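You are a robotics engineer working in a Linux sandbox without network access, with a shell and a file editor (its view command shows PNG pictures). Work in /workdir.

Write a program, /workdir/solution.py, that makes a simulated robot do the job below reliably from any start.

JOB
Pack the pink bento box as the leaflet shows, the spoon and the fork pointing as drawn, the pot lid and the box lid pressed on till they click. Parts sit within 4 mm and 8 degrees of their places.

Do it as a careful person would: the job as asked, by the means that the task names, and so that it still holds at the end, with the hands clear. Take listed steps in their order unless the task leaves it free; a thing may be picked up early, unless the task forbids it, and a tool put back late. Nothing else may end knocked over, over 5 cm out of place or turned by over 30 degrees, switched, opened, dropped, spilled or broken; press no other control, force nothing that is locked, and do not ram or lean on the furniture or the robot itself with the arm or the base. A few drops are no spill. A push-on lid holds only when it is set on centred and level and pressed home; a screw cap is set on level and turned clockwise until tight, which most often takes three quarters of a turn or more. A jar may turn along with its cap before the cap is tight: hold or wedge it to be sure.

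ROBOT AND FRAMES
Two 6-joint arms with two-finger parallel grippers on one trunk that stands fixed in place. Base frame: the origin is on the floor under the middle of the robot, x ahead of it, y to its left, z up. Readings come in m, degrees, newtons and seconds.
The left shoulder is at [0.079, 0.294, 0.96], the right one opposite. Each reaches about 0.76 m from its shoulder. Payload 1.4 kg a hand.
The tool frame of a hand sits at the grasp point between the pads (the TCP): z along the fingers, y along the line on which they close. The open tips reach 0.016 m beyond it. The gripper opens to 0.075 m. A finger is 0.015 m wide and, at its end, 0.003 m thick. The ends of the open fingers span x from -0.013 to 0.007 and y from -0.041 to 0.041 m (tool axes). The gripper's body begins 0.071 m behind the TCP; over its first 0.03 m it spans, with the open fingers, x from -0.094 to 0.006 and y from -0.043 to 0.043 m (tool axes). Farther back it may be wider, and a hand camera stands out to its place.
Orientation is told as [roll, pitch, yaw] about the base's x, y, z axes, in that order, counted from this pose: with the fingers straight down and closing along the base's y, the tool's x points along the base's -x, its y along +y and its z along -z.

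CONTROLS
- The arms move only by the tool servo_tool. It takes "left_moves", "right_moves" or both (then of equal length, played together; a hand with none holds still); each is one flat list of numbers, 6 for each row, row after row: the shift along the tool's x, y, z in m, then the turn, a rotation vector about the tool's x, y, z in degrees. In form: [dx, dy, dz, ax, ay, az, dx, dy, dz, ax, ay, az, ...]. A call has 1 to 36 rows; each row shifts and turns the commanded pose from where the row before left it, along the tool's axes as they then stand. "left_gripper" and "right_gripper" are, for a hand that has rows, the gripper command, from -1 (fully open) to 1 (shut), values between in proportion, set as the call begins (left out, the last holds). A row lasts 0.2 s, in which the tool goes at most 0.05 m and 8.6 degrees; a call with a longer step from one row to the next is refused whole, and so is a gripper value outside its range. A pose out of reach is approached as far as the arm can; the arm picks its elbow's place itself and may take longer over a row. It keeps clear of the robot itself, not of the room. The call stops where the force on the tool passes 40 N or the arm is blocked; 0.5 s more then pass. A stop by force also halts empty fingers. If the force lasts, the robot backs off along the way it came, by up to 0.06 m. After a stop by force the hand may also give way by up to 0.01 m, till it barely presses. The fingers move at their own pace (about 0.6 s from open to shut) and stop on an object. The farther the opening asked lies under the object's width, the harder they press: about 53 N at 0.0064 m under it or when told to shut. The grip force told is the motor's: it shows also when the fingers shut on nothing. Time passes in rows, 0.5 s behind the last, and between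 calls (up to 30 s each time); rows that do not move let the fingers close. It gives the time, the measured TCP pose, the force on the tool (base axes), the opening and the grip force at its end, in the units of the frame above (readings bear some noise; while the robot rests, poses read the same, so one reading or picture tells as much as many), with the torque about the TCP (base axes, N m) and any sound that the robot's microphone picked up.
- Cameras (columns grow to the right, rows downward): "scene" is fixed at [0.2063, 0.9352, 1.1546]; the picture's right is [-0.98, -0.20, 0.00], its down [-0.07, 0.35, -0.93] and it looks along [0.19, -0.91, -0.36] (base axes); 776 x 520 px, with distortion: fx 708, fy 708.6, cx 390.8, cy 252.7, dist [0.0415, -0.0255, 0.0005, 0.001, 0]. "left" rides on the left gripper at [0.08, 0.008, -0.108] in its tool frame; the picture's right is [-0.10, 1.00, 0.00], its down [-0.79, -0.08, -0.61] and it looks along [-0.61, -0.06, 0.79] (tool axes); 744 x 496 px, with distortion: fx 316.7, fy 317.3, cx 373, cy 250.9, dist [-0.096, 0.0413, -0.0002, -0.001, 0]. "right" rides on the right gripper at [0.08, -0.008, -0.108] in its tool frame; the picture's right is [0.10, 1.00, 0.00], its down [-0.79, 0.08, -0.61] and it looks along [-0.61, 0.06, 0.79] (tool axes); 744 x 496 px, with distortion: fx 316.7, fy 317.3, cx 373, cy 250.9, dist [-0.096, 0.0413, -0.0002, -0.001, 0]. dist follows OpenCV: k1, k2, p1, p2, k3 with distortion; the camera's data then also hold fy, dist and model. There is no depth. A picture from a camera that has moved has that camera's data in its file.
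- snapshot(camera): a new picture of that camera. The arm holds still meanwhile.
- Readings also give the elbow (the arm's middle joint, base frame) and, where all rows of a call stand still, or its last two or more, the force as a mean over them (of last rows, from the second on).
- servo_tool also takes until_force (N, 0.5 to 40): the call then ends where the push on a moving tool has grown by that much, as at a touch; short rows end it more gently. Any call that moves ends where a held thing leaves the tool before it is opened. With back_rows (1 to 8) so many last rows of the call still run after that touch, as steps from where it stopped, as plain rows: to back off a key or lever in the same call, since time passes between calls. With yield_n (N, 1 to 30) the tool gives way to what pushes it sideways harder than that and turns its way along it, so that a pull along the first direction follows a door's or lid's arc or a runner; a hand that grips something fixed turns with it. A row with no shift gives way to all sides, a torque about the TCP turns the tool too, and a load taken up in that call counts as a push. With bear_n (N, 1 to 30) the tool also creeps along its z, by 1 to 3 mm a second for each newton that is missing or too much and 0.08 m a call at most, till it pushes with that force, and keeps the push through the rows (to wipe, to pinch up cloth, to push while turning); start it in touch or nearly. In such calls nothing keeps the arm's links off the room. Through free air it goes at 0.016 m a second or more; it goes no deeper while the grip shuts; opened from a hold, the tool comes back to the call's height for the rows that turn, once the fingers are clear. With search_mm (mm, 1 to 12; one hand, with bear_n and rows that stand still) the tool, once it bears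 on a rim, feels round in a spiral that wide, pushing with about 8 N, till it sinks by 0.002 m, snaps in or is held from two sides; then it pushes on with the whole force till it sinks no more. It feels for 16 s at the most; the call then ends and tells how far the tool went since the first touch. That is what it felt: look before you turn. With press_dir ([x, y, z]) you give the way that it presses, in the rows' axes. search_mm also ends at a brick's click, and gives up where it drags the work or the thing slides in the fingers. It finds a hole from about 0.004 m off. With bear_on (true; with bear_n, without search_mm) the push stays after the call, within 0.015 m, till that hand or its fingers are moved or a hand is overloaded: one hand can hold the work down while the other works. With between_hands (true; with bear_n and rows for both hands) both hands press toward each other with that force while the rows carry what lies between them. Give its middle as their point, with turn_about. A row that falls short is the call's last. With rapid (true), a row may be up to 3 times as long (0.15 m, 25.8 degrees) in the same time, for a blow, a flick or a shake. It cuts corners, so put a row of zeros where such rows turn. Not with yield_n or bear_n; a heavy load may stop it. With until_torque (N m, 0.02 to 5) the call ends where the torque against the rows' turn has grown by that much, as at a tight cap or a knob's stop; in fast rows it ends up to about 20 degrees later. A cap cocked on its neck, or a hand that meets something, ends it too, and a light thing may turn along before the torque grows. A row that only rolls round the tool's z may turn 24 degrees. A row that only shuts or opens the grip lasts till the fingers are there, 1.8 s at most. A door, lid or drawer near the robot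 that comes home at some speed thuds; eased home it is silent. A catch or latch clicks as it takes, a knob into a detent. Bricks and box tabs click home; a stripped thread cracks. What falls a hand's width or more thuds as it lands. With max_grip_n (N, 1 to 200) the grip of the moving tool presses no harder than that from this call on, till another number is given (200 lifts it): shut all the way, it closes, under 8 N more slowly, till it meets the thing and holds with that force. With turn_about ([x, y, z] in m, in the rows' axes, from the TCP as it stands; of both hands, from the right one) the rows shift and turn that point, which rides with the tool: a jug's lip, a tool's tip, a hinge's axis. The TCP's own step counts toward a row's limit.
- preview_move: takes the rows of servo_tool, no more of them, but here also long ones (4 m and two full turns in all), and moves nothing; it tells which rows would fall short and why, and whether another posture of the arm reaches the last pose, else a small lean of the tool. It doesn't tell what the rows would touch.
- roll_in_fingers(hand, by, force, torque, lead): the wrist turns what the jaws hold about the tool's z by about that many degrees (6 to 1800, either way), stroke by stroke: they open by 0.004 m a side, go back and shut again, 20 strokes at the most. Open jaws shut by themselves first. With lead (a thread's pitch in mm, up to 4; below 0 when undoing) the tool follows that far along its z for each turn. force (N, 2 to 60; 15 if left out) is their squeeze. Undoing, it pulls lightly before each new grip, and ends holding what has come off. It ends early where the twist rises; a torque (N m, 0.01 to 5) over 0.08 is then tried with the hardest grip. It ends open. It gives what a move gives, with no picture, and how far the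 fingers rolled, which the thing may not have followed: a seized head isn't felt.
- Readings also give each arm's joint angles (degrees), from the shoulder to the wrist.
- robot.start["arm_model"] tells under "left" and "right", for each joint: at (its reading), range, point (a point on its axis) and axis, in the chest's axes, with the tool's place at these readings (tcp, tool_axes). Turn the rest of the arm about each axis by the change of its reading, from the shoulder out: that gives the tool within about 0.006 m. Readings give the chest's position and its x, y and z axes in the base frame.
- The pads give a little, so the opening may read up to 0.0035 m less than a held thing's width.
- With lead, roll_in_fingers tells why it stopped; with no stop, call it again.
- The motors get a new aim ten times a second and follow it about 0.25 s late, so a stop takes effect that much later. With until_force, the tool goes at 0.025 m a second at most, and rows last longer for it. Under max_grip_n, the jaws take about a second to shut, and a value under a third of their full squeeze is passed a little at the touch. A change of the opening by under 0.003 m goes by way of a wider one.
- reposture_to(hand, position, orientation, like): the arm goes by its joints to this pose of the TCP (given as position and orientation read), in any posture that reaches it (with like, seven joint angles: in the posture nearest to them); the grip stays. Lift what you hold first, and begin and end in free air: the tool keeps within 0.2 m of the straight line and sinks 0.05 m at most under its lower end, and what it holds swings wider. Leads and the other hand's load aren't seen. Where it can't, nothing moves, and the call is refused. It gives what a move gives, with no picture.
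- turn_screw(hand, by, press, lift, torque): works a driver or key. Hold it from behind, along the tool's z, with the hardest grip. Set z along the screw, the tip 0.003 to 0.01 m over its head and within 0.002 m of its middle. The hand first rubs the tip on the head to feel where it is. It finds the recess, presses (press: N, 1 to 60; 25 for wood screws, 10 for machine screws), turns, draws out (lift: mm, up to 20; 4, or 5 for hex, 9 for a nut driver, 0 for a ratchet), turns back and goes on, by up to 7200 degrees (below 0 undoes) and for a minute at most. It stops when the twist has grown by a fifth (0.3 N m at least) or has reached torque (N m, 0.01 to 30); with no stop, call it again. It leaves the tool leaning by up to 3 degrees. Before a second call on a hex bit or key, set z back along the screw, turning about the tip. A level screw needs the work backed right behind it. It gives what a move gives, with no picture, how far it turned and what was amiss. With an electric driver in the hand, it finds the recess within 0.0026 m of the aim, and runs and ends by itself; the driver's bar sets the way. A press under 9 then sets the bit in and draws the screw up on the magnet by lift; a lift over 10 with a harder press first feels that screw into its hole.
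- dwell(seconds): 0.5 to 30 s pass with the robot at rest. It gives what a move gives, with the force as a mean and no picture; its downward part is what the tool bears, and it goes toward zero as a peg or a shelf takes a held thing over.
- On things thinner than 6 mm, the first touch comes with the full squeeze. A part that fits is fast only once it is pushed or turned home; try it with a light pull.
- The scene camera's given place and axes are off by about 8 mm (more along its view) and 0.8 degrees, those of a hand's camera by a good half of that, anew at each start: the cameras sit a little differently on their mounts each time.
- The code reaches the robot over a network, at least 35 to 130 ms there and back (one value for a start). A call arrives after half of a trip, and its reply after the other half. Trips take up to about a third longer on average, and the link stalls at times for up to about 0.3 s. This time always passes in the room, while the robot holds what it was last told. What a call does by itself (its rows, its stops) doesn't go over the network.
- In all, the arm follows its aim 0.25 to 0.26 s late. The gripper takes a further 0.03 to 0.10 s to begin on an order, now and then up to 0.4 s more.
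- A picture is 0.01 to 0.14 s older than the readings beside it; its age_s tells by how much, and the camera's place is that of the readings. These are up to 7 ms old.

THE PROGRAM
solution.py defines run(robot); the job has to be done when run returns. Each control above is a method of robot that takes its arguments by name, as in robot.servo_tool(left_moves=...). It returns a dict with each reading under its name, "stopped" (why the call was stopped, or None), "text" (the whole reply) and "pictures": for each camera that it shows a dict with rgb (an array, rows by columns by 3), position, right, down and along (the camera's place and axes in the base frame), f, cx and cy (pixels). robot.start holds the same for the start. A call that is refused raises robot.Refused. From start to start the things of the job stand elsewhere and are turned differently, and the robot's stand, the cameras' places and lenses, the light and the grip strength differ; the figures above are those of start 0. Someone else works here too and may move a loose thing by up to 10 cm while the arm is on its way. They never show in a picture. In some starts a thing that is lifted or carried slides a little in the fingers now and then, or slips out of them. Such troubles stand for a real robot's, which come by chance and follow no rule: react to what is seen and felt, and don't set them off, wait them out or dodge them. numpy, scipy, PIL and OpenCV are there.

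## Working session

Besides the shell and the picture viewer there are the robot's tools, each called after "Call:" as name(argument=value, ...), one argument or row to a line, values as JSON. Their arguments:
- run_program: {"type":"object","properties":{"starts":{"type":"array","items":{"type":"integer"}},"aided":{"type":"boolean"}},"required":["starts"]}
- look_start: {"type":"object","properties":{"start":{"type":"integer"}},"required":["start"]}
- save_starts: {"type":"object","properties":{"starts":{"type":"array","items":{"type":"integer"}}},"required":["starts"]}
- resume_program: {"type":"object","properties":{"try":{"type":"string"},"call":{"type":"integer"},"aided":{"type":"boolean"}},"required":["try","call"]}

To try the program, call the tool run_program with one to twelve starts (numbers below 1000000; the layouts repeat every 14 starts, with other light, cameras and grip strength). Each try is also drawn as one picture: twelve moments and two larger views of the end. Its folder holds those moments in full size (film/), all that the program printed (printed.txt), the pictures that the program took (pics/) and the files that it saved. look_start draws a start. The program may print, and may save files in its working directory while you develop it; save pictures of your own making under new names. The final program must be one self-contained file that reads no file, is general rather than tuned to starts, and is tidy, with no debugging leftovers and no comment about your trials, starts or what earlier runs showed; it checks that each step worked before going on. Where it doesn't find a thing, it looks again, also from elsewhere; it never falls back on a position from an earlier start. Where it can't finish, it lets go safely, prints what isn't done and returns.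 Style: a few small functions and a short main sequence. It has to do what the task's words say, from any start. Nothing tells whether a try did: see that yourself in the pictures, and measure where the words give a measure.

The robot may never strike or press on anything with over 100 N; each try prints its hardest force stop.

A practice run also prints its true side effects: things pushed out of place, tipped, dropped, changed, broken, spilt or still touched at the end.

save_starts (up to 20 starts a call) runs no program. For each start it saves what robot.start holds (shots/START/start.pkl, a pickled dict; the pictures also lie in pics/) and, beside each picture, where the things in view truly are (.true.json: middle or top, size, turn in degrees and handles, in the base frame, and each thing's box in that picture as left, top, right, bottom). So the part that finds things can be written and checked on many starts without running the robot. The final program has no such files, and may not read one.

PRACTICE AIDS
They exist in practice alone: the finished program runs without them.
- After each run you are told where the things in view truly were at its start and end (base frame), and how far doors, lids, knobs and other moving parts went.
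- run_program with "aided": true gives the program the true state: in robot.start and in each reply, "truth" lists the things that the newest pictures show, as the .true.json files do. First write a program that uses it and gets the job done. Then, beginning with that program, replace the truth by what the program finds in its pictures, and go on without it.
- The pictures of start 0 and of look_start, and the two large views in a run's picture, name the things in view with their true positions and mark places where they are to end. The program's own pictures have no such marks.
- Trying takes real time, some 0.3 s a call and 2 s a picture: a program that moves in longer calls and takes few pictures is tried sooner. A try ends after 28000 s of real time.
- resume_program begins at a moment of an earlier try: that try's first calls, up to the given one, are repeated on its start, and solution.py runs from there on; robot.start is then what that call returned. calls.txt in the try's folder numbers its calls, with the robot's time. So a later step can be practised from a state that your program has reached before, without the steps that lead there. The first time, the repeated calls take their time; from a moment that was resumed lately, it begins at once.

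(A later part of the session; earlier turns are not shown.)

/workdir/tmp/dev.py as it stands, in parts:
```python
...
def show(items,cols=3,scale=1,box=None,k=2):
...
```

Call:
run_program(
  starts=[42,43,44,45,46,47,48],
  aided=true,
)

```text
start 42: the program ran to its end; ended at 860 s after 576 calls; force stops 0; side effects: none; picture: runs/026_start42/film.png
truly, at the start (base frame, m): pink bento box middle [0.475, -0.067, 0.774], turned 86.0 degrees; long white divider middle [0.444, 0.418, 0.763], turned -107.0 degrees; short teal divider middle [0.586, 0.117, 0.767], turned -90.0 degrees; rice roll middle [0.534, 0.285, 0.763], turned -167.0 degrees; rice roll middle [0.342, 0.008, 0.759], turned -5.0 degrees; rice roll middle [0.458, 0.294, 0.763], turned 10.0 degrees; rice roll middle [0.365, 0.384, 0.759], turned -59.0 degrees; yellow fluted cup middle [0.601, -0.126, 0.756], turned 22.0 degrees; cherry tomato middle [0.506, 0.129, 0.761], turned -4.0 degrees; white sauce pot middle [0.638, 0.232, 0.755], turned 171.0 degrees; cream cutlery deck middle [0.398, -0.317, 0.757], turned -90.0 degrees; blue baby spoon middle [0.343, -0.1, 0.751], turned -99.0 degrees; orange baby fork middle [0.544, -0.443, 0.755], turned -180.0 degrees; green pot lid middle [0.628, -0.002, 0.753], turned 130.0 degrees; teal bento lid middle [0.544, -0.317, 0.762], turned -90.0 degrees; yellow tray middle [0.471, -0.345, 0.751], turned -90.0 degrees
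truly, at the end (base frame, m): pink bento box middle [0.421, -0.053, 0.774], turned -177.0 degrees; long white divider middle [0.422, -0.053, 0.767], turned 93.0 degrees; short teal divider middle [0.379, -0.055, 0.767], turned 4.0 degrees; rice roll middle [0.484, -0.079, 0.763], turned 116.0 degrees; rice roll middle [0.444, -0.079, 0.763], turned 109.0 degrees; rice roll middle [0.441, -0.026, 0.763], turned 24.0 degrees; rice roll middle [0.484, -0.022, 0.763], turned -116.0 degrees; yellow fluted cup middle [0.377, -0.029, 0.76], turned 111.0 degrees; cherry tomato middle [0.376, -0.028, 0.764], turned -51.0 degrees; white sauce pot middle [0.378, -0.084, 0.759], turned 83.0 degrees; cream cutlery deck middle [0.422, -0.053, 0.793], turned 3.0 degrees; blue baby spoon middle [0.422, -0.082, 0.795], turned -177.0 degrees; orange baby fork middle [0.421, -0.024, 0.795], turned -177.0 degrees; green pot lid middle [0.378, -0.084, 0.772], turned 65.0 degrees; teal bento lid middle [0.421, -0.053, 0.809], turned 4.0 degrees; yellow tray middle [0.471, -0.345, 0.751], turned -90.0 degrees

start 43: the program ran to its end; ended at 912 s after 613 calls; force stops 0; side effects: none; picture: runs/026_start43/film.png
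truly, at the start (base frame, m): pink bento box middle [0.521, 0.071, 0.774], turned 38.0 degrees; long white divider middle [0.69, 0.356, 0.763], turned 66.0 degrees; short teal divider middle [0.586, 0.267, 0.767], turned -90.0 degrees; rice roll middle [0.545, 0.242, 0.763], turned -152.0 degrees; rice roll middle [0.3, 0.285, 0.759], turned 69.0 degrees; rice roll middle [0.346, 0.04, 0.759], turned 157.0 degrees; rice roll middle [0.543, 0.309, 0.763], turned -65.0 degrees; yellow fluted cup middle [0.466, 0.558, 0.756], turned 155.0 degrees; cherry tomato middle [0.446, 0.331, 0.761], turned 104.0 degrees; white sauce pot middle [0.3, 0.354, 0.755], turned 171.0 degrees; cream cutlery deck middle [0.404, -0.16, 0.757], turned -88.0 degrees; blue baby spoon middle [0.409, -0.286, 0.755], turned -177.0 degrees; orange baby fork middle [0.555, -0.279, 0.755], turned -177.0 degrees; green pot lid middle [0.38, 0.558, 0.753], turned -22.0 degrees; teal bento lid middle [0.55, -0.153, 0.762], turned -88.0 degrees; blue tray middle [0.471, 0.335, 0.752], turned -90.0 degrees
truly, at the end (base frame, m): pink bento box middle [0.407, 0.044, 0.774], turned 180.0 degrees; long white divider middle [0.407, 0.045, 0.767], turned -90.0 degrees; short teal divider middle [0.363, 0.045, 0.767], turned 0.0 degrees; rice roll middle [0.427, 0.072, 0.763], turned -74.0 degrees; rice roll middle [0.471, 0.016, 0.763], turned -21.0 degrees; rice roll middle [0.428, 0.016, 0.763], turned -92.0 degrees; rice roll middle [0.468, 0.073, 0.763], turned -57.0 degrees; yellow fluted cup middle [0.363, 0.073, 0.76], turned 45.0 degrees; cherry tomato middle [0.364, 0.072, 0.764], turned 104.0 degrees; white sauce pot middle [0.362, 0.017, 0.759], turned 169.0 degrees; cream cutlery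 deck middle [0.407, 0.044, 0.793], turned 179.0 degrees; blue baby spoon middle [0.406, 0.013, 0.795], turned 179.0 degrees; orange baby fork middle [0.408, 0.074, 0.795], turned 180.0 degrees; green pot lid middle [0.362, 0.017, 0.772], turned -131.0 degrees; teal bento lid middle [0.407, 0.044, 0.809], turned 180.0 degrees; blue tray middle [0.471, 0.335, 0.752], turned -90.0 degrees

start 44: the program ran to its end; ended at 856 s after 550 calls; force stops 0; side effects: none; picture: runs/026_start44/film.png
truly, at the start (base frame, m): pink bento box middle [0.394, -0.086, 0.774], turned 58.0 degrees; long white divider middle [0.683, 0.183, 0.763], turned -6.0 degrees; short teal divider middle [0.586, 0.117, 0.767], turned -90.0 degrees; rice roll middle [0.445, 0.185, 0.763], turned 93.0 degrees; rice roll middle [0.59, 0.027, 0.759], turned 161.0 degrees; rice roll middle [0.492, 0.278, 0.763], turned -136.0 degrees; rice roll middle [0.593, -0.076, 0.759], turned 50.0 degrees; yellow fluted cup middle [0.467, 0.413, 0.756], turned 68.0 degrees; cherry tomato middle [0.545, 0.112, 0.761], turned -19.0 degrees; white sauce pot middle [0.373, 0.373, 0.755], turned 74.0 degrees; cream cutlery deck middle [0.398, -0.317, 0.757], turned -90.0 degrees; blue baby spoon middle [0.398, -0.443, 0.755], turned -180.0 degrees; orange baby fork middle [0.544, -0.443, 0.755], turned -180.0 degrees; green pot lid middle [0.697, 0.252, 0.753], turned -46.0 degrees; teal bento lid middle [0.544, -0.317, 0.762], turned -90.0 degrees; yellow tray middle [0.471, -0.345, 0.751], turned -90.0 degrees
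truly, at the end (base frame, m): pink bento box middle [0.41, -0.061, 0.774], turned -178.0 degrees; long white divider middle [0.41, -0.061, 0.767], turned -88.0 degrees; short teal divider middle [0.368, -0.063, 0.767], turned 3.0 degrees; rice roll middle [0.474, -0.086, 0.763], turned 84.0 degrees; rice roll middle [0.431, -0.032, 0.763], turned -136.0 degrees; rice roll middle [0.472, -0.032, 0.763], turned -112.0 degrees; rice roll middle [0.433, -0.086, 0.763], turned -6.0 degrees; yellow fluted cup middle [0.365, -0.035, 0.76], turned -21.0 degrees; cherry tomato middle [0.363, -0.037, 0.764], turned -68.0 degrees; white sauce pot middle [0.367, -0.092, 0.759], turned -84.0 degrees; cream cutlery deck middle [0.41, -0.062, 0.793], turned 2.0 degrees; blue baby spoon middle [0.41, -0.091, 0.795], turned -178.0 degrees; orange baby fork middle [0.408, -0.031, 0.795], turned -179.0 degrees; green pot lid middle [0.367, -0.092, 0.772], turned -118.0 degrees; teal bento lid middle [0.41, -0.061, 0.809], turned 3.0 degrees; yellow tray middle [0.471, -0.345, 0.751], turned -90.0 degrees

start 45: the program ran to its end; ended at 401 s after 203 calls; force stops 0; side effects: none; picture: runs/026_start45/film.png
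truly, at the start (base frame, m): pink bento box middle [0.501, -0.09, 0.774], turned 147.0 degrees; long white divider middle [0.669, 0.192, 0.763], turned -99.0 degrees; short teal divider middle [0.586, 0.117, 0.767], turned -90.0 degrees; rice roll middle [0.506, 0.292, 0.763], turned -135.0 degrees; rice roll middle [0.568, 0.394, 0.759], turned 82.0 degrees; rice roll middle [0.506, 0.161, 0.763], turned 174.0 degrees; rice roll middle [0.322, 0.362, 0.759], turned 5.0 degrees; yellow fluted cup middle [0.534, 0.088, 0.76], turned -55.0 degrees; cherry tomato middle [0.341, -0.141, 0.757], turned 115.0 degrees; white sauce pot middle [0.495, 0.371, 0.755], turned -154.0 degrees; cream cutlery deck middle [0.398, -0.317, 0.757], turned -90.0 degrees; blue baby spoon middle [0.398, -0.443, 0.755], turned -180.0 degrees; orange baby fork middle [0.634, -0.481, 0.751], turned -159.0 degrees; green pot lid middle [0.405, 0.364, 0.753], turned -154.0 degrees; teal bento lid middle [0.544, -0.317, 0.762], turned -90.0 degrees; blue tray middle [0.471, 0.185, 0.752], turned -90.0 degrees
truly, at the end (base frame, m): pink bento box middle [0.414, -0.055, 0.774], turned -180.0 degrees; long white divider middle [0.415, 0.182, 0.754], turned 46.0 degrees; short teal divider middle [0.586, 0.117, 0.767], turned -90.0 degrees; rice roll middle [0.506, 0.292, 0.763], turned -135.0 degrees; rice roll middle [0.568, 0.394, 0.759], turned 82.0 degrees; rice roll middle [0.506, 0.161, 0.763], turned 174.0 degrees; rice roll middle [0.322, 0.362, 0.759], turned 5.0 degrees; yellow fluted cup middle [0.534, 0.088, 0.76], turned -55.0 degrees; cherry tomato middle [0.421, 0.25, 0.761], turned -145.0 degrees; white sauce pot middle [0.495, 0.371, 0.755], turned -154.0 degrees;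 cream cutlery deck middle [0.398, -0.317, 0.757], turned -90.0 degrees; blue baby spoon middle [0.398, -0.443, 0.755], turned -180.0 degrees; orange baby fork middle [0.634, -0.481, 0.751], turned -159.0 degrees; green pot lid middle [0.405, 0.364, 0.753], turned -154.0 degrees; teal bento lid middle [0.544, -0.317, 0.762], turned -90.0 degrees; yellow tray middle [0.471, -0.345, 0.751], turned -90.0 degrees

start 46: the program ran to its end; ended at 1150 s after 767 calls; force stops 0; side effects: none; picture: runs/026_start46/film.png
truly, at the start (base frame, m): pink bento box middle [0.507, 0.064, 0.774], turned 86.0 degrees; long white divider middle [0.698, 0.408, 0.763], turned -83.0 degrees; short teal divider middle [0.586, 0.267, 0.767], turned -90.0 degrees; rice roll middle [0.42, 0.51, 0.759], turned 172.0 degrees; rice roll middle [0.365, 0.265, 0.763], turned -80.0 degrees; rice roll middle [0.353, 0.037, 0.759], turned 92.0 degrees; rice roll middle [0.53, 0.412, 0.763], turned 179.0 degrees; yellow fluted cup middle [0.395, 0.112, 0.756], turned -31.0 degrees; cherry tomato middle [0.617, 0.085, 0.757], turned 1.0 degrees; white sauce pot middle [0.317, 0.513, 0.755], turned -177.0 degrees; cream cutlery deck middle [0.398, -0.167, 0.757], turned -90.0 degrees; blue baby spoon middle [0.398, -0.293, 0.755], turned -180.0 degrees; orange baby fork middle [0.582, -0.347, 0.751], turned -10.0 degrees; green pot lid middle [0.474, 0.4, 0.757], turned -77.0 degrees; teal bento lid middle [0.544, -0.167, 0.762], turned -90.0 degrees; yellow tray middle [0.471, -0.195, 0.751], turned -90.0 degrees
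truly, at the end (base frame, m): pink bento box middle [0.418, 0.053, 0.774], turned -177.0 degrees; cream cutlery deck middle [0.417, 0.053, 0.793], turned -177.0 degrees; blue baby spoon middle [0.417, 0.024, 0.795], turned -177.0 degrees; orange baby fork middle [0.418, 0.083, 0.795], turned -177.0 degrees; teal bento lid middle [0.418, 0.053, 0.809], turned -177.0 degrees; blue tray middle [0.471, 0.335, 0.752], turned -90.0 degrees; yellow tray middle [0.471, -0.195, 0.751], turned -90.0 degrees

start 47: the program ran to its end; ended at 1583 s after 967 calls; force stops 0; side effects: none; picture: runs/026_start47/film.png
truly, at the start (base frame, m): pink bento box middle [0.577, -0.098, 0.774], turned 85.0 degrees; long white divider middle [0.473, 0.227, 0.767], turned 98.0 degrees; short teal divider middle [0.636, 0.117, 0.767], turned -90.0 degrees; rice roll middle [0.417, -0.123, 0.759], turned -88.0 degrees; rice roll middle [0.55, 0.379, 0.759], turned -174.0 degrees; rice roll middle [0.538, 0.192, 0.763], turned 104.0 degrees; rice roll middle [0.401, 0.279, 0.763], turned -15.0 degrees; yellow fluted cup middle [0.697, 0.175, 0.756], turned -135.0 degrees; cherry tomato middle [0.72, 0.257, 0.757], turned -133.0 degrees; white sauce pot middle [0.344, 0.075, 0.755], turned 170.0 degrees; cream cutlery deck middle [0.448, -0.317, 0.757], turned -90.0 degrees; blue baby spoon middle [0.448, -0.443, 0.755], turned -180.0 degrees; orange baby fork middle [0.594, -0.443, 0.755], turned -180.0 degrees; green pot lid middle [0.501, 0.071, 0.758], turned -69.0 degrees; teal bento lid middle [0.594, -0.317, 0.762], turned -90.0 degrees; yellow tray middle [0.521, -0.345, 0.751], turned -90.0 degrees
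truly, at the end (base frame, m): pink bento box middle [0.349, -0.04, 0.774], turned 173.0 degrees; long white divider middle [0.35, -0.04, 0.767], turned 83.0 degrees; short teal divider middle [0.31, -0.011, 0.759], turned -1.0 degrees; rice roll middle [0.371, -0.017, 0.763], turned 173.0 degrees; rice roll middle [0.406, -0.011, 0.763], turned 145.0 degrees; rice roll middle [0.368, -0.064, 0.763], turned 99.0 degrees; rice roll middle [0.399, -0.079, 0.763], turned 26.0 degrees; yellow fluted cup middle [0.286, -0.041, 0.768], turned 176.0 degrees; cherry tomato middle [0.283, -0.047, 0.764], turned 161.0 degrees; white sauce pot middle [0.309, -0.074, 0.759], turned -141.0 degrees; cream cutlery deck middle [0.448, -0.317, 0.757], turned -90.0 degrees; blue baby spoon middle [0.448, -0.443, 0.755], turned -180.0 degrees; orange baby fork middle [0.594, -0.443, 0.755], turned -180.0 degrees; green pot lid middle [0.309, -0.074, 0.772], turned -51.0 degrees; teal bento lid middle [0.594, -0.317, 0.762], turned -90.0 degrees; yellow tray middle [0.521, -0.345, 0.751], turned -90.0 degrees

start 48: the program ran to its end; ended at 883 s after 569 calls; force stops 0; side effects: none; picture: runs/026_start48/film.png
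truly, at the start (base frame, m): pink bento box middle [0.529, -0.064, 0.774], turned -157.0 degrees; long white divider middle [0.52, 0.375, 0.763], turned -155.0 degrees; short teal divider middle [0.586, 0.117, 0.767], turned -90.0 degrees; rice roll middle [0.436, 0.076, 0.763], turned 140.0 degrees; rice roll middle [0.365, -0.161, 0.759], turned 64.0 degrees; rice roll middle [0.35, 0.197, 0.763], turned 83.0 degrees; rice roll middle [0.525, 0.129, 0.763], turned 26.0 degrees; yellow fluted cup middle [0.334, 0.391, 0.756], turned 135.0 degrees; cherry tomato middle [0.593, 0.234, 0.761], turned 26.0 degrees; white sauce pot middle [0.667, 0.187, 0.755], turned 16.0 degrees; cream cutlery deck middle [0.398, -0.317, 0.757], turned -90.0 degrees; blue baby spoon middle [0.345, -0.486, 0.751], turned 2.0 degrees; orange baby fork middle [0.534, -0.497, 0.751], turned 179.0 degrees; green pot lid middle [0.426, 0.37, 0.753], turned -2.0 degrees; teal bento lid middle [0.544, -0.317, 0.762], turned -90.0 degrees; yellow tray middle [0.471, -0.345, 0.751], turned -90.0 degrees
truly, at the end (base frame, m): pink bento box middle [0.422, -0.063, 0.774], turned -180.0 degrees; long white divider middle [0.422, -0.063, 0.767], turned 90.0 degrees; short teal divider middle [0.379, -0.063, 0.767], turned 1.0 degrees; rice roll middle [0.445, -0.037, 0.763], turned 116.0 degrees; rice roll middle [0.442, -0.091, 0.763], turned -33.0 degrees; rice roll middle [0.485, -0.036, 0.763], turned 23.0 degrees; rice roll middle [0.487, -0.09, 0.763], turned 13.0 degrees; yellow fluted cup middle [0.379, -0.036, 0.76], turned 15.0 degrees; cherry tomato middle [0.378, -0.034, 0.764], turned -93.0 degrees; white sauce pot middle [0.377, -0.09, 0.759], turned -58.0 degrees; cream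 cutlery deck middle [0.422, -0.064, 0.793], turned 0.0 degrees; blue baby spoon middle [0.419, -0.093, 0.795], turned -179.0 degrees; orange baby fork middle [0.422, -0.033, 0.795], turned -180.0 degrees; green pot lid middle [0.377, -0.09, 0.772], turned -101.0 degrees; teal bento lid middle [0.422, -0.063, 0.809], turned 1.0 degrees; yellow tray middle [0.471, -0.345, 0.751], turned -90.0 degrees
```

```bash
cd /workdir/tmp && python rep.py 026
```

```text
# 026_start42 S18;long [1.0 -1.0];SLID172;short [-0.3 -0.5] yaw 1.0;roll [1.3 -0.6];roll [1.5 1.1];>roll;roll [2.3 0.7];roll [-0.1 -0.3];pot [1.4 2.4];cup [0.3 1.0];pot lid [1.3 0.4 1.0];tomato [1.3 0.9];ALL 1.8 2.4 3.3 0.3 1.4 1.0 1.4 1.6;deck [-0.0 -0.0] yaw -1.0;SLID503;fork [-2.0 1.1 0.5] yaw -1.0;spoon [1.0 -1.0 0.5];lid [0.0 -0.0 1.0] yaw 1.0; step 14  call 574 t=856 cpu=178
# 026_start43 S18;SLID76;long [0.0 -1.0];short [0.7 0.0];roll [1.4 0.6];roll [2.4 0.4];roll [-0.6 1.6];>roll;roll [-2.1 -1.7];stop;pot [-0.8 -0.6];SLID396;>roll;cup [1.2 0.1];pot lid [1.2 -1.5 1.0];tomato [1.2 1.1];ALL 1.9 3.0 0.5 4.2 1.9 1.2 1.9 1.6;deck [0.0 0.0] yaw -1.0;fork [-1.0 -1.0 0.5];spoon [1.0 2.0 0.5];lid [0.0 0.0 1.0]; step 14  call 611 t=907 cpu=192
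# 026_start44 S18;!box lost;long [0.0 0.0];short [-1.3 -0.5];roll [0.3 -0.6];roll [-0.6 -0.8];roll [0.3 -0.2];roll [-0.5 1.6];pot [1.7 -0.9];cup [0.8 0.7];SLID346;!pot lid has met something;SLID353;pot lid [-0.2 2.2 1.0];tomato [1.8 2.7];ALL 0.7 0.4 0.9 1.7 2.2 1.1 2.2 3.2;deck [-0.0 -1.0];>fork;fork [1.0 -0.1 0.5] yaw -1.0;spoon [1.0 -1.0 0.5];lid [0.0 0.0 1.0] yaw 1.0; step 14  call 548 t=852 cpu=165
# 026_start45 S18;stop;3x(!long divider lost;!long divider lost);!long divider lost;Trouble: the long divider could not be brought to its place; step 0 long divider call 83 t=151 cpu=90
# 026_start46 S18 leaflet 160/-0;!roll lost;stop;long [0.0 0.0];SLID219;short [-1.3 0.5 12.0] yaw 1.0 tilt 7;roll [3.4 0.3];roll [2.5 1.1];roll [-0.7 0.9];roll [-0.1 -0.3];2x(>roll);!roll nogrip;>roll;pot [0.3 0.5];cup [1.3 -0.1];pot lid [0.3 0.5 1.0];2x(>cup;>cup);tomato [0.4 3.0];ALL 1.8 1.8 2.3 0.3 1.7 1.6 1.7 3.0;deck [0.0 0.0];stop;SLID658;fork [-1.6 -1.0 0.5];spoon [2.5 -1.1 0.5];lid [0.0 0.0 1.0]; step 14  call 765 t=1144 cpu=248
# 026_start47 S18;long [1.0 -1.0];SLID148;short [-11.3 2.4 -1.0] yaw 3.0 tilt 34;roll [-1.1 0.0];stop;2x(!roll lost);stop;!roll lost;stop;roll [1.9 0.8];>roll;roll [1.9 -0.3];stop;SLID438;roll [-1.1 -2.5];>roll;pot [1.2 -0.1];stop;!cup lost;!cup has met something;SLID575;!cup has met something;SLID586;!cup has met something;SLID597;!cup has met something;!cup does not get to its place;>cup;SLID680;cup [17.7 -5.7 2.0] tilt 14;3x(>cup);>pot lid;pot lid [-0.3 0.7 1.0];stop;3x(!tomato lost);[886] !! stopped in row 1 (right hand): the held thing left the tool; ;!tomato nogrip;stop;2x(!tomato lost;!tomato nogrip);2x(!tomato lost);Trouble: the tomato could not be brought to its place; step 9 tomato call 760 t=1184 cpu=241
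# 026_start48 S18;SLID83;!long divider does not slip in;SLID94;!long divider has met something;long [-1.0 -0.0];SLID143;short [-0.3 0.0];roll [2.4 0.6];!roll lost;roll [-0.6 1.4];roll [-1.6 -0.4];roll [0.4 1.4];pot [-1.3 -5.3];cup [-0.3 0.3];pot lid [2.7 -2.3 1.0];tomato [0.7 -0.7];ALL 2.5 1.5 1.6 1.5 3.5 0.4 3.5 1.0;!deck does not go in;deck [0.0 0.0];fork [0.0 -0.0 0.5];stop;spoon [3.0 0.0 0.5] yaw 1.0;lid [0.0 0.0 1.0] yaw 1.0; step 14  call 567 t=880 cpu=181
```

```bash
cd /workdir && awk "/== step 1 /,/== step 2 /" runs/026_start46/log.txt | cut -c1-220; awk "/== step 1 /,/== step 2 /" runs/026_start47/log.txt | cut -c1-220
```

```text
== step 1 short divider call 196 t=301 cpu=111
  plan short divider left 2.4 [586. 274. 788. -90.  20.   7.] b38 -> 0.1 [374.  42. 789.   2.  20.  -0.] b91 
   [199] fit short divider 0.97/0.84 moved [-3.9 0.5 -0.9 -0.1 0.1 -0.1] true [-0.7 -1.2 -0.9 -0.1 0.1 -0.1] tilt 0
   [202] fit short divider 0.84/0.85 moved [0.0 -0.1 -0.0 -0.1 0.0 0.3] true [-0.7 -1.3 -0.9 -0.2 0.1 0.2] tilt 0
   [206] fit short divider 0.74/0.83 moved [-0.0 0.7 0.0 0.3 -0.0 -0.2] true [-0.7 -0.5 -0.9 0.0 0.1 -0.0] tilt 0
   [209] gripped w 2.1 slid [-2.0 0.0 -2.9 -0.0 -0.1 -0.0]
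   [213] fit box 0.91/0.91 moved [-1.0 0.3 1.2 -0.3 0.2 -0.2] true [0.4 2.1 1.5 0.2 0.2 -0.2] tilt 0
   [213] look 0.89,0.91,0.92/0.59 [-2.1 -0.6 -0.1 1.0 -0.3 0.3] true [-9.3 -0.2 71.0] yaw 0.0 tilt 1 off [-12.1 0.6 71.3 1.4 0.7 -0.5] F [0.5 -0.2 0.4] w 2.0
   [214] go z64.0 x-7.0 off [-6.9 -1.0 63.4 -0.0 0.0 0.3] F [-0.9 1.3 -0.1] w 2.0
   [215] go z58.0 x-7.0 off [-7.4 0.8 59.6 0.1 0.3 -0.1] F [-0.2 0.7 1.1] w 2.0
   [216] go z48.0 x-7.0 off [-7.0 0.1 48.4 -0.0 0.0 0.3] F [-0.1 0.0 1.0] w 2.0
   [217] goT z47.0 x2.5 off [2.1 -0.2 44.8 -0.4 -0.2 0.3] F [2.4 -0.9 -0.5] w 2.0
   [218] go z48.0 x2.1 y0.0 off [1.2 0.3 47.4 -0.1 0.1 0.0] F [0.6 -0.3 -0.4] w 2.0
   [219] fit box 0.89/0.87 moved [3.2 0.1 1.0 0.0 0.1 -0.1] true [0.6 2.2 2.4 0.2 0.2 -0.3] tilt 0
   [219] look 0.79,0.88,0.91/0.60 [-2.5 -0.2 3.0 -0.0 -7.8 -0.6] SLID true [0.7 -0.5 47.0] yaw 1.0 tilt 1 off [-10.2 0.4 45.8 -0.1 7.9 0.7] F [0.6 -0.3 -0.4] w 2.0
   [220] go z43.0 x-10.2 y0.0 off [-7.7 0.8 43.8 -0.3 0.1 -0.2] F [-2.1 1.5 -1.4] w 2.0
   [221] go z39.0 x-10.2 y0.0 off [-9.4 -0.3 39.2 -0.1 -0.4 -0.0] F [-2.7 1.0 0.2] w 2.0
   [222] goT z27.0 x-10.2 y0.0 off [-9.9 0.0 26.8 -0.4 -0.2 -0.1] F [0.3 1.0 1.0] w 2.0
   [223] fit box 0.93/0.82 moved [0.2 -1.3 -0.7 -0.1 0.0 0.3] true [-0.3 0.0 1.7 0.1 0.2 -0.0] tilt 0
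   [223] look 0.95,0.96,0.95/0.45 [-0.2 -0.1 0.1 0.5 -0.1 0.2] true [-3.3 -0.4 25.0] yaw 0.0 tilt 8 off [-10.3 1.5 27.5 0.1 -0.2 -0.7] F [0.3 1.0 1.0] w 2.0
   [224] goT z17.5 x-10.3 y1.5 off [-9.1 1.0 18.6 -0.1 -0.5 -0.1] F [0.2 0.4 -0.1] w 2.0
   [225] goT z2.0 x-9.1 y1.0 off [-8.8 1.2 13.8 0.1 -0.3 -0.1] F [-1.8 0.2 5.7] w 2.0
   [226] goT z-3.0 x-8.8 y1.2 off [-8.3 2.0 13.2 0.2 -0.3 -0.2] F [-2.3 1.0 8.9] w 2.0
   [232] fit box 0.81/0.94 moved [-0.6 -0.5 -1.2 0.5 -0.2 0.4] true [0.2 0.4 0.5 0.6 0.0 0.4] tilt 0
   [232] INSPECT l short divider 0.52/0.80 [-0.0 7.6]=[-1.3 0.5 12.0]
  END short divider [-1.3 0.5 12.0] yaw 1.0 tilt 7
== step 2 roll call 231 t=345 cpu=113
== step 1 short divider call 128 t=208 cpu=96
  plan short divider left 8.7 [635. 126. 788. -80.  40.   7.] b28 -> 3.9 [387. -59. 788.   0.  40.  -1.] b82 
   [131] fit short divider 0.97/0.71 moved [-1.0 0.5 -0.8 -0.1 0.1 0.2] true [0.5 -0.4 -0.8 -0.1 0.1 0.1] tilt 0
   [133] fit short divider 0.92/0.83 moved [0.0 -0.3 -0.0 -0.2 0.0 -0.3] true [0.5 -0.7 -0.8 -0.3 0.1 -0.2] tilt 0
   [138] fit short divider 0.82/0.80 moved [0.0 1.3 -0.0 0.2 0.0 -0.1] true [0.5 0.6 -0.9 -0.2 0.1 -0.4] tilt 0
   [141] gripped w 3.5 slid [4.8 0.0 5.1 0.0 0.1 0.0]
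   [148] fit box 0.93/0.84 moved [-0.8 2.1 1.7 -0.0 -0.1 -0.1] true [3.4 1.4 2.0 0.5 -0.5 -0.0] tilt 0
   [148] look 0.56,0.68,0.66/0.77 [-4.1 -1.1 3.1 1.3 -0.3 0.4] SLID true [-0.3 -1.0 64.0] yaw 1.0 tilt 1 off [-6.4 1.7 61.3 1.1 -2.0 -0.6] F [0.1 -0.4 0.1] w 2.0
   [149] go z64.0 x-7.0 off [-8.0 1.7 64.9 0.3 0.1 0.2] F [0.2 -0.8 0.5] w 2.0
   [150] go z58.0 x-7.0 off [-7.1 -0.2 58.2 -0.2 -0.2 0.3] F [0.6 -1.1 1.0] w 2.0
   [151] go z48.0 x-7.0 off [-6.2 -1.0 44.6 -0.2 -0.0 -0.1] F [0.2 -0.7 0.5] w 2.0
   [152] goT z47.0 x2.5 off [0.7 -3.4 43.8 -0.4 -0.0 0.4] F [1.4 -2.0 -0.8] w 2.0
   [153] go z48.0 x0.7 y0.0 off [0.5 -2.9 46.1 -0.6 -0.1 0.2] F [0.1 1.0 -1.8] w 2.0
   [154] fit box 0.82/0.92 moved [5.1 -0.1 1.1 0.2 0.3 0.1] true [1.5 2.3 3.2 0.7 -0.2 0.1] tilt 0
   [154] look 0.74,0.72,0.82/0.81 [0.1 -0.6 -0.1 1.2 -0.4 0.9] true [0.7 -3.0 48.0] yaw 2.0 tilt 2 off [-5.1 -1.5 45.3 -0.4 -0.1 -1.3] F [0.1 1.0 -1.8] w 2.0
   [155] go z43.0 x-5.1 y0.0 off [-6.0 1.9 44.9 0.3 -0.0 0.1] F [-1.9 2.5 0.4] w 2.0
   [156] go z39.0 x-5.1 y0.0 off [-5.4 0.6 39.1 0.1 0.1 -0.1] F [-0.5 1.7 1.0] w 2.0
   [157] goT z27.0 x-5.1 y0.0 off [-6.7 1.1 30.7 0.7 0.6 0.0] F [-0.2 1.1 1.6] w 2.0
   [158] fit box 0.80/0.94 moved [0.6 -0.4 -1.5 -0.2 0.1 -0.0] true [2.1 1.9 1.6 0.5 -0.1 0.0] tilt 0
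   [158] look 0.59,0.62,0.64/0.47 [-0.1 0.2 0.1 -0.1 0.2 -0.6] true [-1.3 -1.0 34.0] yaw 3.0 tilt 2 off [-7.3 1.4 32.2 1.3 0.3 0.5] F [-0.2 1.1 1.6] w 2.0
   [159] goT z17.5 x-7.3 y1.4 off [-12.8 4.1 30.2 1.0 2.0 0.4] F [-2.5 3.2 4.0] w 2.0
   [160] goT z2.0 x-12.8 y4.1 off [-27.3 13.8 27.8 2.5 4.1 0.2] F [-4.3 4.7 8.1] w 2.0
   [161] goT z-3.0 x-27.3 y13.8 off [-42.3 25.1 27.1 2.4 4.4 0.6] F [-5.1 4.0 7.7] w 2.0
   [167] fit box 0.83/0.90 moved [-26.8 16.9 -1.6 0.1 -0.4 1.2] true [3.3 -1.3 0.1 0.6 -0.5 0.3] tilt 0
   [167] INSPECT l short divider 0.38/0.85 -=[-11.3 2.4 -1.0]
   [170] fit box 0.83/0.91 moved [-2.4 1.1 1.3 -0.9 0.2 0.2] true [0.9 -0.2 1.3 -0.4 -0.3 0.5] tilt 0
   [170] INSPECT r short divider 0.44/0.80 [-0.0 -0.6]=[-11.3 2.4 -1.0]
  END short divider [-11.3 2.4 -1.0] yaw 3.0 tilt 34
== step 2 roll call 169 t=273 cpu=99
```

```bash
cd /workdir && awk "/== step 0 /,/FAIL/" runs/026_start45/log.txt | cut -c1-220 | head -50; cat tmp/dev.py
```

```text
== step 0 long divider call 83 t=151 cpu=90
  plan long divider left 10.6 [667. 224. 782. -58.  50.   7.] b36 -> 1.7 [409. 139. 786.  45.  50.   0.] b96 STOP
   [86] fit long divider 0.93/1.00 moved [-1.5 -3.3 -1.2 0.4 -0.5 0.3] true [-3.3 -3.5 -1.2 0.4 -0.5 0.9] tilt 0
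   [88] fit long divider 0.91/0.98 moved [-2.7 -1.3 -3.0 0.3 0.0 -0.7] true [-5.9 -4.8 -4.3 0.7 -0.4 0.2] tilt 0
   [92] fit long divider 0.73/0.89 moved [-0.5 -0.3 0.7 0.5 -0.1 -0.2] true [-6.4 -5.1 -3.6 1.2 -0.5 0.0] tilt 0
   [95] gripped w 1.9 slid [-0.1 -0.0 -0.1 -0.0 -0.1 0.0]
   [101] look 0.83,0.84,0.85/0.76 [-1.0 -0.3 -0.3 0.4 0.1 0.1] true [-2.4 2.2 3.8 1.0 0.0 -0.3] tilt 2 off [6.2 -2.9 35.8 -0.7 -0.7 -0.3] F [-0.5 -0.6 0.9] w 1.9
   [102] go z25.0 x0.0 off [-0.4 1.4 26.5 -0.1 -0.2 0.2] F [0.5 -1.3 0.7] w 1.9
   [103] go z25.0 x0.0 off [-1.9 2.4 25.8 0.4 0.5 -0.2] F [-0.7 1.9 0.2] w 1.9
   [104] go z25.0 x0.0 off [1.2 -0.8 24.0 -0.1 -0.2 0.3] F [-1.5 1.3 0.4] w 1.9
   [105] look 0.92,0.89,0.94/0.78 [0.1 0.0 -0.4 -0.1 -0.3 0.1] true [-0.8 3.4 4.3 0.1 0.4 -0.8] tilt 1 off [1.0 -0.8 24.3 0.2 -0.3 0.2] F [-1.5 1.3 0.4] w 1.9
   [106] go z19.0 x0.0 off [-0.7 1.3 18.3 0.4 -0.1 0.1] F [-1.2 0.6 1.5] w 1.9
   [107] go z13.0 off [-0.5 1.8 12.4 0.4 0.0 0.1] F [0.8 -0.3 1.0] w 1.9
   [108] go z8.0 off [-1.2 0.5 9.4 0.5 0.1 -0.0] F [-0.4 0.9 0.1] w 1.9
   [109] goT z2.0 off [1.4 -1.1 3.1 -0.3 -0.4 -0.3] F [-0.8 0.3 2.3] w 1.9
   [110] goT z2.0 off [1.2 -0.5 3.3 -0.3 -0.4 -0.1] F [0.1 0.6 0.0] w 1.9
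   [111] go z6.0 off [2.1 -1.8 5.2 -0.7 -0.7 -0.1] F [-0.3 0.0 -1.1] w 1.9
   [112] goT z2.0 off [-1.0 -0.3 3.0 0.1 0.3 -0.1] F [-1.6 1.2 0.2] w 1.9
  plan long divider left 0.1 [413. 143. 788.  45.  20.   0.] b88 -> 0.8 [415. -24. 788. -90.  20.   0.] b59 
   [118] fit long divider 0.03/1.00 moved [-2.7 -10.3 -0.3 0.0 -0.0 2.9] true [-4.6 16.0 -0.3 0.0 -0.0 1.9] tilt 90
   [118] fit long divider 0.40/1.00 moved [4.6 7.3 0.4 -0.1 -0.0 3.8] true [2.0 14.2 0.4 -0.1 -0.0 -0.2] tilt 90
   [118] fit long divider 0.05/0.72 moved [-1.0 4.8 -0.2 -0.1 -0.0 -0.9] true [112.3 33.3 -0.2 -0.1 -0.0 -4.9] tilt 90
   [118] fit long divider 0.11/1.00 moved [11.8 1.1 1.4 0.0 -0.0 0.4] true [-30.5 4.2 1.4 0.0 -0.0 14.4] tilt 90
   [120] fit long divider 0.38/1.00 moved [0.0 -9.3 0.0 0.0 -0.0 0.3] true [-1.8 16.9 0.0 0.0 -0.0 -0.7] tilt 90
   [120] fit long divider 0.11/0.99 moved [-0.8 -1.7 -0.2 -0.1 0.1 -6.6] true [-1.8 -2.0 -0.2 -0.1 0.1 -16.6] tilt 90
   [120] fit long divider 0.31/0.59 moved [8.6 0.0 0.9 0.2 0.0 2.0] true [46.3 -7.6 0.9 0.2 0.1 10.0] tilt 90
   [120] fit long divider 0.05/0.99 moved [0.1 2.2 0.1 0.1 0.0 1.5] true [-37.5 -8.0 0.1 0.1 0.0 21.5] tilt 90
Trying again: the long divider is not where it was.
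   [123] fit long divider 0.03/1.00 moved [1.1 -8.5 -0.1 -0.0 -0.0 2.0] true [-0.7 17.7 -0.1 -0.0 -0.0 1.0] tilt 90
   [123] fit long divider 0.47/1.00 moved [11.2 -6.1 0.4 0.1 0.2 -2.3] true [0.6 -0.9 0.4 0.1 0.2 -0.3] tilt 90
   [123] fit long divider 0.30/1.00 moved [2.0 8.1 -0.3 0.0 0.1 9.5] true [31.2 14.4 -0.3 0.0 0.1 -0.5] tilt 90
   [123] fit long divider 0.56/0.75 moved [0.3 -2.4 -0.2 -0.4 -0.0 -0.2] true [-79.9 55.9 -0.2 -0.4 -0.2 43.8] tilt 90
   [126] fit long divider 0.38/1.00 moved [0.0 -12.6 0.0 0.0 0.0 0.6] true [-1.9 13.6 0.0 0.0 -0.0 -0.4] tilt 90
   [126] fit long divider 0.35/1.00 moved [-7.8 0.8 -0.9 0.1 -0.0 3.6] true [-10.7 8.6 -0.9 0.1 -0.0 -0.4] tilt 90
   [126] fit long divider 0.31/1.00 moved [3.8 -0.8 0.2 0.1 -0.0 -3.0] true [-30.4 -13.4 0.2 0.1 -0.0 -1.0] tilt 90
   [126] fit long divider 0.20/0.58 moved [9.5 -2.1 0.2 -0.2 0.1 2.0] true [-2.9 -94.5 0.2 -0.2 0.1 4.0] tilt 90
   [129] fit long divider 0.49/1.00 moved [2.3 -21.6 -1.1 0.1 -0.1 0.4] true [0.3 4.6 -1.1 0.1 -0.1 -0.6] tilt 90
   [129] fit long divider 0.48/1.00 moved [7.9 -1.5 -0.3 -0.0 0.1 -2.6] true [-0.4 -4.1 -0.3 -0.0 0.1 -0.6] tilt 90
   [129] fit long divider 0.56/0.87 moved [1.6 -1.0 -0.2 -0.3 -0.0 -0.5] true [-98.3 40.3 -0.2 -0.3 -0.1 43.5] tilt 90
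   [129] fit long divider 0.31/1.00 moved [3.3 1.5 0.0 0.0 0.0 3.2] true [28.7 15.8 0.0 0.0 0.0 -0.8] tilt 90
  plan long divider left 0.1 [396. 156. 788.  45.  20.   0.] b94 -> 0.8 [415. -24. 788. -90.  20.   0.] b59 
   [131] fit long divider 0.32/1.00 moved [6.2 -3.0 -1.0 -0.0 -0.1 0.1] true [6.5 1.5 -1.0 -0.0 -0.1 -0.5] tilt 90
   [131] fit long divider 0.41/1.00 moved [6.4 7.0 0.4 -0.0 -0.0 3.4] true [4.0 12.3 0.4 -0.1 -0.0 -0.6] tilt 90
   [131] fit long divider 0.13/1.00 moved [9.8 -0.4 1.7 0.2 -0.0 2.3] true [-31.6 4.9 1.7 0.2 0.0 10.3] tilt 90
   [131] fit long divider 0.00/0.27 moved [0.0 -0.0 0.0 0.0 -0.0 0.0] true [105.9 50.1 0.0 -0.0 -0.0 -4.0] tilt 90
   [133] fit long divider 0.00/1.00 moved [0.0 0.4 -0.0 0.0 -0.0 0.5] true [0.3 5.0 -0.0 0.0 -0.0 -0.1] tilt 90
   [133] fit long divider 0.35/0.95 moved [-10.0 2.8 -0.6 0.0 -0.1 -2.6] true [-12.8 13.3 -0.6 0.0 -0.1 -0.6] tilt 90
   [133] fit long divider 0.36/1.00 moved [-4.1 -1.3 -0.5 0.1 0.0 -2.6] true [-35.4 -13.1 -0.5 0.1 0.0 -0.6] tilt 90
   [133] fit long divider 0.22/1.00 moved [-13.3 0.5 -1.2 0.2 -0.1 -3.3] true [22.6 12.8 -1.2 0.2 -0.1 -1.3] tilt 90
Trying again: the long divider is not where it was.
import sys,pickle,glob,time
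sys.path.insert(0,'/workdir/tmp')
for f in sorted(glob.glob('/workdir/tmp/src/[a-h]*_*.py')): exec(compile(open(f).read(),f,'exec'))
cv2.setNumThreads(1)
np.set_printoptions(suppress=True,linewidth=180,precision=2,legacy='1.25')
def tool_of(read,h): return frame(*read[h+'_position'],*read[h+'_orientation'])@DOWNWARD
def crop(v,pose,edges,size=300,label='',others=(),pad=1.15):
    u=v.project(apply(pose,np.vstack([e.corners for e in edges]))).clip([0,0],[744,496]);c=(u.min(0)+u.max(0))/2;w=max((u.max(0)-u.min(0)).max()*pad+16,50);sc=size/w
    im=cv2.warpAffine(np.clip(v.rgb,0,255).astype('u1'),np.array([[sc,0,size/2-c[0]*sc],[0,sc,size/2-c[1]*sc]]),(size,size),flags=cv2.INTER_CUBIC)
    for e in edges:
        P=edge_marks(v,pose,e,2,others)[0]
        for u in (v.project(apply(pose,P))-c)*sc+size/2: cv2.circle(im,(int(u[0]*8),int(u[1]*8)),6,(0,255,0) if e.colour not in('green','teal') else (255,0,255),-1,cv2.LINE_AA,3)
    im=np.ascontiguousarray(im[::-1,::-1]);cv2.putText(im,label,(3,14),0,.45,(0,0,0),3);cv2.putText(im,label,(3,14),0,.45,(255,255,255),1);return im
def sheet(ims,cols,f='/workdir/tmp/m0.png'):
    ims=list(ims)+[np.zeros_like(ims[0])]*(-len(ims)%cols)
    cv2.imwrite(f,np.vstack([np.hstack(ims[i:i+cols]) for i in range(0,len(ims),cols)])[...,::-1])
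def tpose(t): return frame(*t['centre'][:2],t['foot_top_z'][0],yaw=t['yaw'])
def e6(M): return step_of(M)*np.r_[[1e3]*3,[57.3]*3]
def hsv(c): return cv2.cvtColor(np.array(c,'f4').reshape(1,-1,3)/255,cv2.COLOR_RGB2HSV)[0]
_LOG={}
def load(s,run='010'):
    if (s,run) not in _LOG: _LOG[s,run]=pickle.load(open(f'/workdir/runs/{run}_start{s}/log.pkl','rb'))
    return _LOG[s,run]
def mkarms():
    A=[Arm(None,h,{}) for h in('left','right')];A[0].other,A[1].other=A[1],A[0];return A
def mkshot(A,l): 
    if l['pic']['rgb'].ndim<3: l['pic']['rgb']=cv2.imdecode(l['pic']['rgb'],1)
    return Shot([a for a in A if a.name==l['cam']][0],l['pic'],{a:(tool_of(l['read'],a.name),l['read'][a.name+'_gripper_width']) for a in A})
NAME={'pink bento box':'box','long white divider':'long divider','short teal divider':'short divider','rice roll':'roll','white sauce pot':'pot','yellow fluted cup':'cup','green pot lid':'pot lid','cherry tomato':'tomato','cream cutlery deck':'deck','orange baby fork':'fork','blue baby spoon':'spoon','teal bento lid':'lid','blue tray':'blue tray','yellow tray':'yellow tray','bento box leaflet':'leaflet'}
def calarms(s):
    A=mkarms()
    for a,(m,e,g) in zip(A,pickle.load(open(f'/workdir/tmp/arms{s}.pkl','rb'))): a.mount,a.errors,a.gains=m,e,g
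    return A
def rectify(v,M,xs,ys,sc=5):
    U,V=np.meshgrid(np.arange(*xs,1/sc),np.arange(ys[1],ys[0],-1/sc));uv=v.project(apply(M,np.stack([U,V,0*U],-1)*MM)).astype('f4')
    im=cv2.remap(np.clip(v.rgb,0,255).astype('u1'),uv,None,cv2.INTER_CUBIC)
    for x in range(xs[0]//10*10,xs[1],10):
        for y in range(ys[0]//10*10,ys[1],10): cv2.circle(im,(int((x-xs[0])*sc),int((ys[1]-y)*sc)),1 if x and y else 2,(255,0,0),-1)
    return im
class R0: start={}
def truth_scene(s):
    import json
    sc=Scene(R0);T={}
    for f in glob.glob(f'/workdir/shots/{s}/pics/*.true.json')+glob.glob(f'/workdir/shots/{s}/*.true.json'):
        d=json.load(open(f))
        for t in (d if isinstance(d,list) else d.get('things',d)): T[NAME[t['name']],tuple(t['centre'])]=t
    sc.things=[Thing(k[0],tpose(t)) for k,t in sorted(T.items())]
    sh=sc.named('short divider')[0].pose
    if not sc.named('blue tray'): sc.things.append(Thing('blue tray',frame(sh[0,3]-.115,sh[1,3]+.068,TABLE,yaw=90)))
    if not sc.named('yellow tray'): sc.things.append(Thing('yellow tray',frame(sh[0,3]-.115,sh[1,3]-.462,TABLE,yaw=90)))
    return sc
def runlog(run):
    if run not in _LOG: _LOG[run]=pickle.load(open(glob.glob(f'/workdir/runs/{run}*/log.pkl')[0],'rb'))
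    return _LOG[run]
def replay(run,n):
    l=[s for s in runlog(run)['shots'] if s['n']==n][0];sc=Scene(R0)
    for a,(m,e,g) in zip(sc.arms,l['arms']): a.mount,a.errors,a.gains=m,e,g
    sc.arms[0].state.update(l['read']);sc.things=[Thing(n,p) for n,p in l['things']];shot=mkshot(sc.arms,l)
    return sc,shot.arm,shot.arm.view(shot),l
def overlay(v,items,scale=1):
    im=cv2.resize(np.clip(v.rgb,0,255).astype('u1'),None,fx=scale,fy=scale,interpolation=cv2.INTER_CUBIC)
    for pose,edges,others in items:
        for e in edges:
            for u in (v.project(apply(pose,edge_marks(v,pose,e,2,others)[0]))+.5)*scale-.5: cv2.circle(im,(int(u[0]*8),int(u[1]*8)),5,(0,255,0) if e.colour not in('green','teal') else (255,0,255),-1,cv2.LINE_AA,3)
    return np.ascontiguousarray(im[::-1,::-1])
def showfits(run,ns,cols=2,scale=1,box=None):
    ims=[]
    for n in ns:
        sc,a,v,l=replay(run,n);items=[]
        for name,g,f,things in l.get('fits',[])[:2]:
            oth=[np.concatenate([FAR_AWAY]+[Thing(m,p).solids() for m,p in things if not(m==name and norm(p[:3,3]-g[:3,3])<.02)])];items.append((f[0],KINDS[name].edges,oth))
        im=overlay(v,items,scale)
        if box: im=np.ascontiguousarray(im[int(box[1]*scale):int(box[3]*scale),int(box[0]*scale):int(box[2]*scale)])
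        cv2.putText(im,f"{n} "+' '.join(f'{x[0]} {x[2][1]:.2f}' for x in l.get('fits',[])[:2]),(5,20),0,.6,(255,255,255),2);ims.append(im)
    sheet(ims,cols)
COL={'box':(240,130,160),'lid':(60,180,160),'deck':(230,220,170),'blue tray':(60,110,220),'yellow tray':(230,200,40),'leaflet':(255,255,255),'roll':(20,20,20),'pot':(250,250,250),'cup':(255,230,0),'pot lid':(40,160,40),'tomato':(230,20,20),'fork':(255,130,0),'spoon':(40,170,255),'long divider':(255,255,255),'short divider':(0,150,130)}
def topdown(sc,extra=(),label='',k=380):
    im=np.full((int(.85*k),int(1.3*k),3),130,'u1');px=lambda P:np.c_[(.65-P[:,1])*k,(.95-P[:,0])*k]
    for x in np.arange(.2,.9,.1): cv2.line(im,*px(np.array([[x,-.7],[x,.7]])).astype(int).tolist(),(115,115,115))
    for t in sorted(sc.things,key=lambda t:-t.kind.size[0]):
        cv2.fillConvexPoly(im,cv2.convexHull((px(t.corners())*16).astype('i4')),COL[t.name],cv2.LINE_AA,4)
    for n,p in extra: cv2.polylines(im,[cv2.convexHull((px(Thing(n,p).corners())*16).astype('i4'))],True,(255,0,0),1,cv2.LINE_AA,4)
    cv2.putText(im,label,(4,16),0,.6,(0,0,0),2);return im
def show(items,cols=3,scale=1,box=None,k=2):
    ims=[]
    for run,n in items:
        sc,a,v,l=replay(run,n);its=[]
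        for name,g,f,things,*_ in l.get('fits',[])[:k]:
            oth=[np.concatenate([FAR_AWAY]+[Thing(m,p).solids() for m,p in things if not(m==name and norm(p[:3,3]-g[:3,3])<.02)])];its.append((f[0],KINDS[name].edges,oth))
        im=overlay(v,its,scale)
        if box: im=np.ascontiguousarray(im[int(box[1]*scale):int(box[3]*scale),int(box[0]*scale):int(box[2]*scale)])
        cv2.putText(im,f"{run[-2:]}:{n} "+' '.join(f'{x[0]} {x[2][1]:.2f}' for x in l.get('fits',[])[:k]),(5,20),0,.6,(255,255,255),2);ims.append(im)
    sheet(ims,cols)
def calls(run,a,b):
    for n,name,k,r in runlog(run)['calls']:
        if a<=n<=b and name!='snapshot':
            h='left' if 'left_moves' in k else 'right';print(n,h[0],np.array(r[h+'_position'])*1e3,r[h+'_orientation'],r[h+'_contact_force'],'w',r[h+'_gripper_width']*1e3,r[h+'_gripper_force'],k.get(h+'_gripper',''),len(k[h+'_moves'])//6,r['stopped'] or '')
```

```bash
cd /workdir/tmp && cat > q6.py <<'E'
from dev import *
show([('026_start46',219),('026_start46',223),('026_start46',232),('026_start47',148),('026_start47',154),('026_start47',158)],3,1.3,(160,60,600,420))
E
python q6.py
```

```text
(no output)
```

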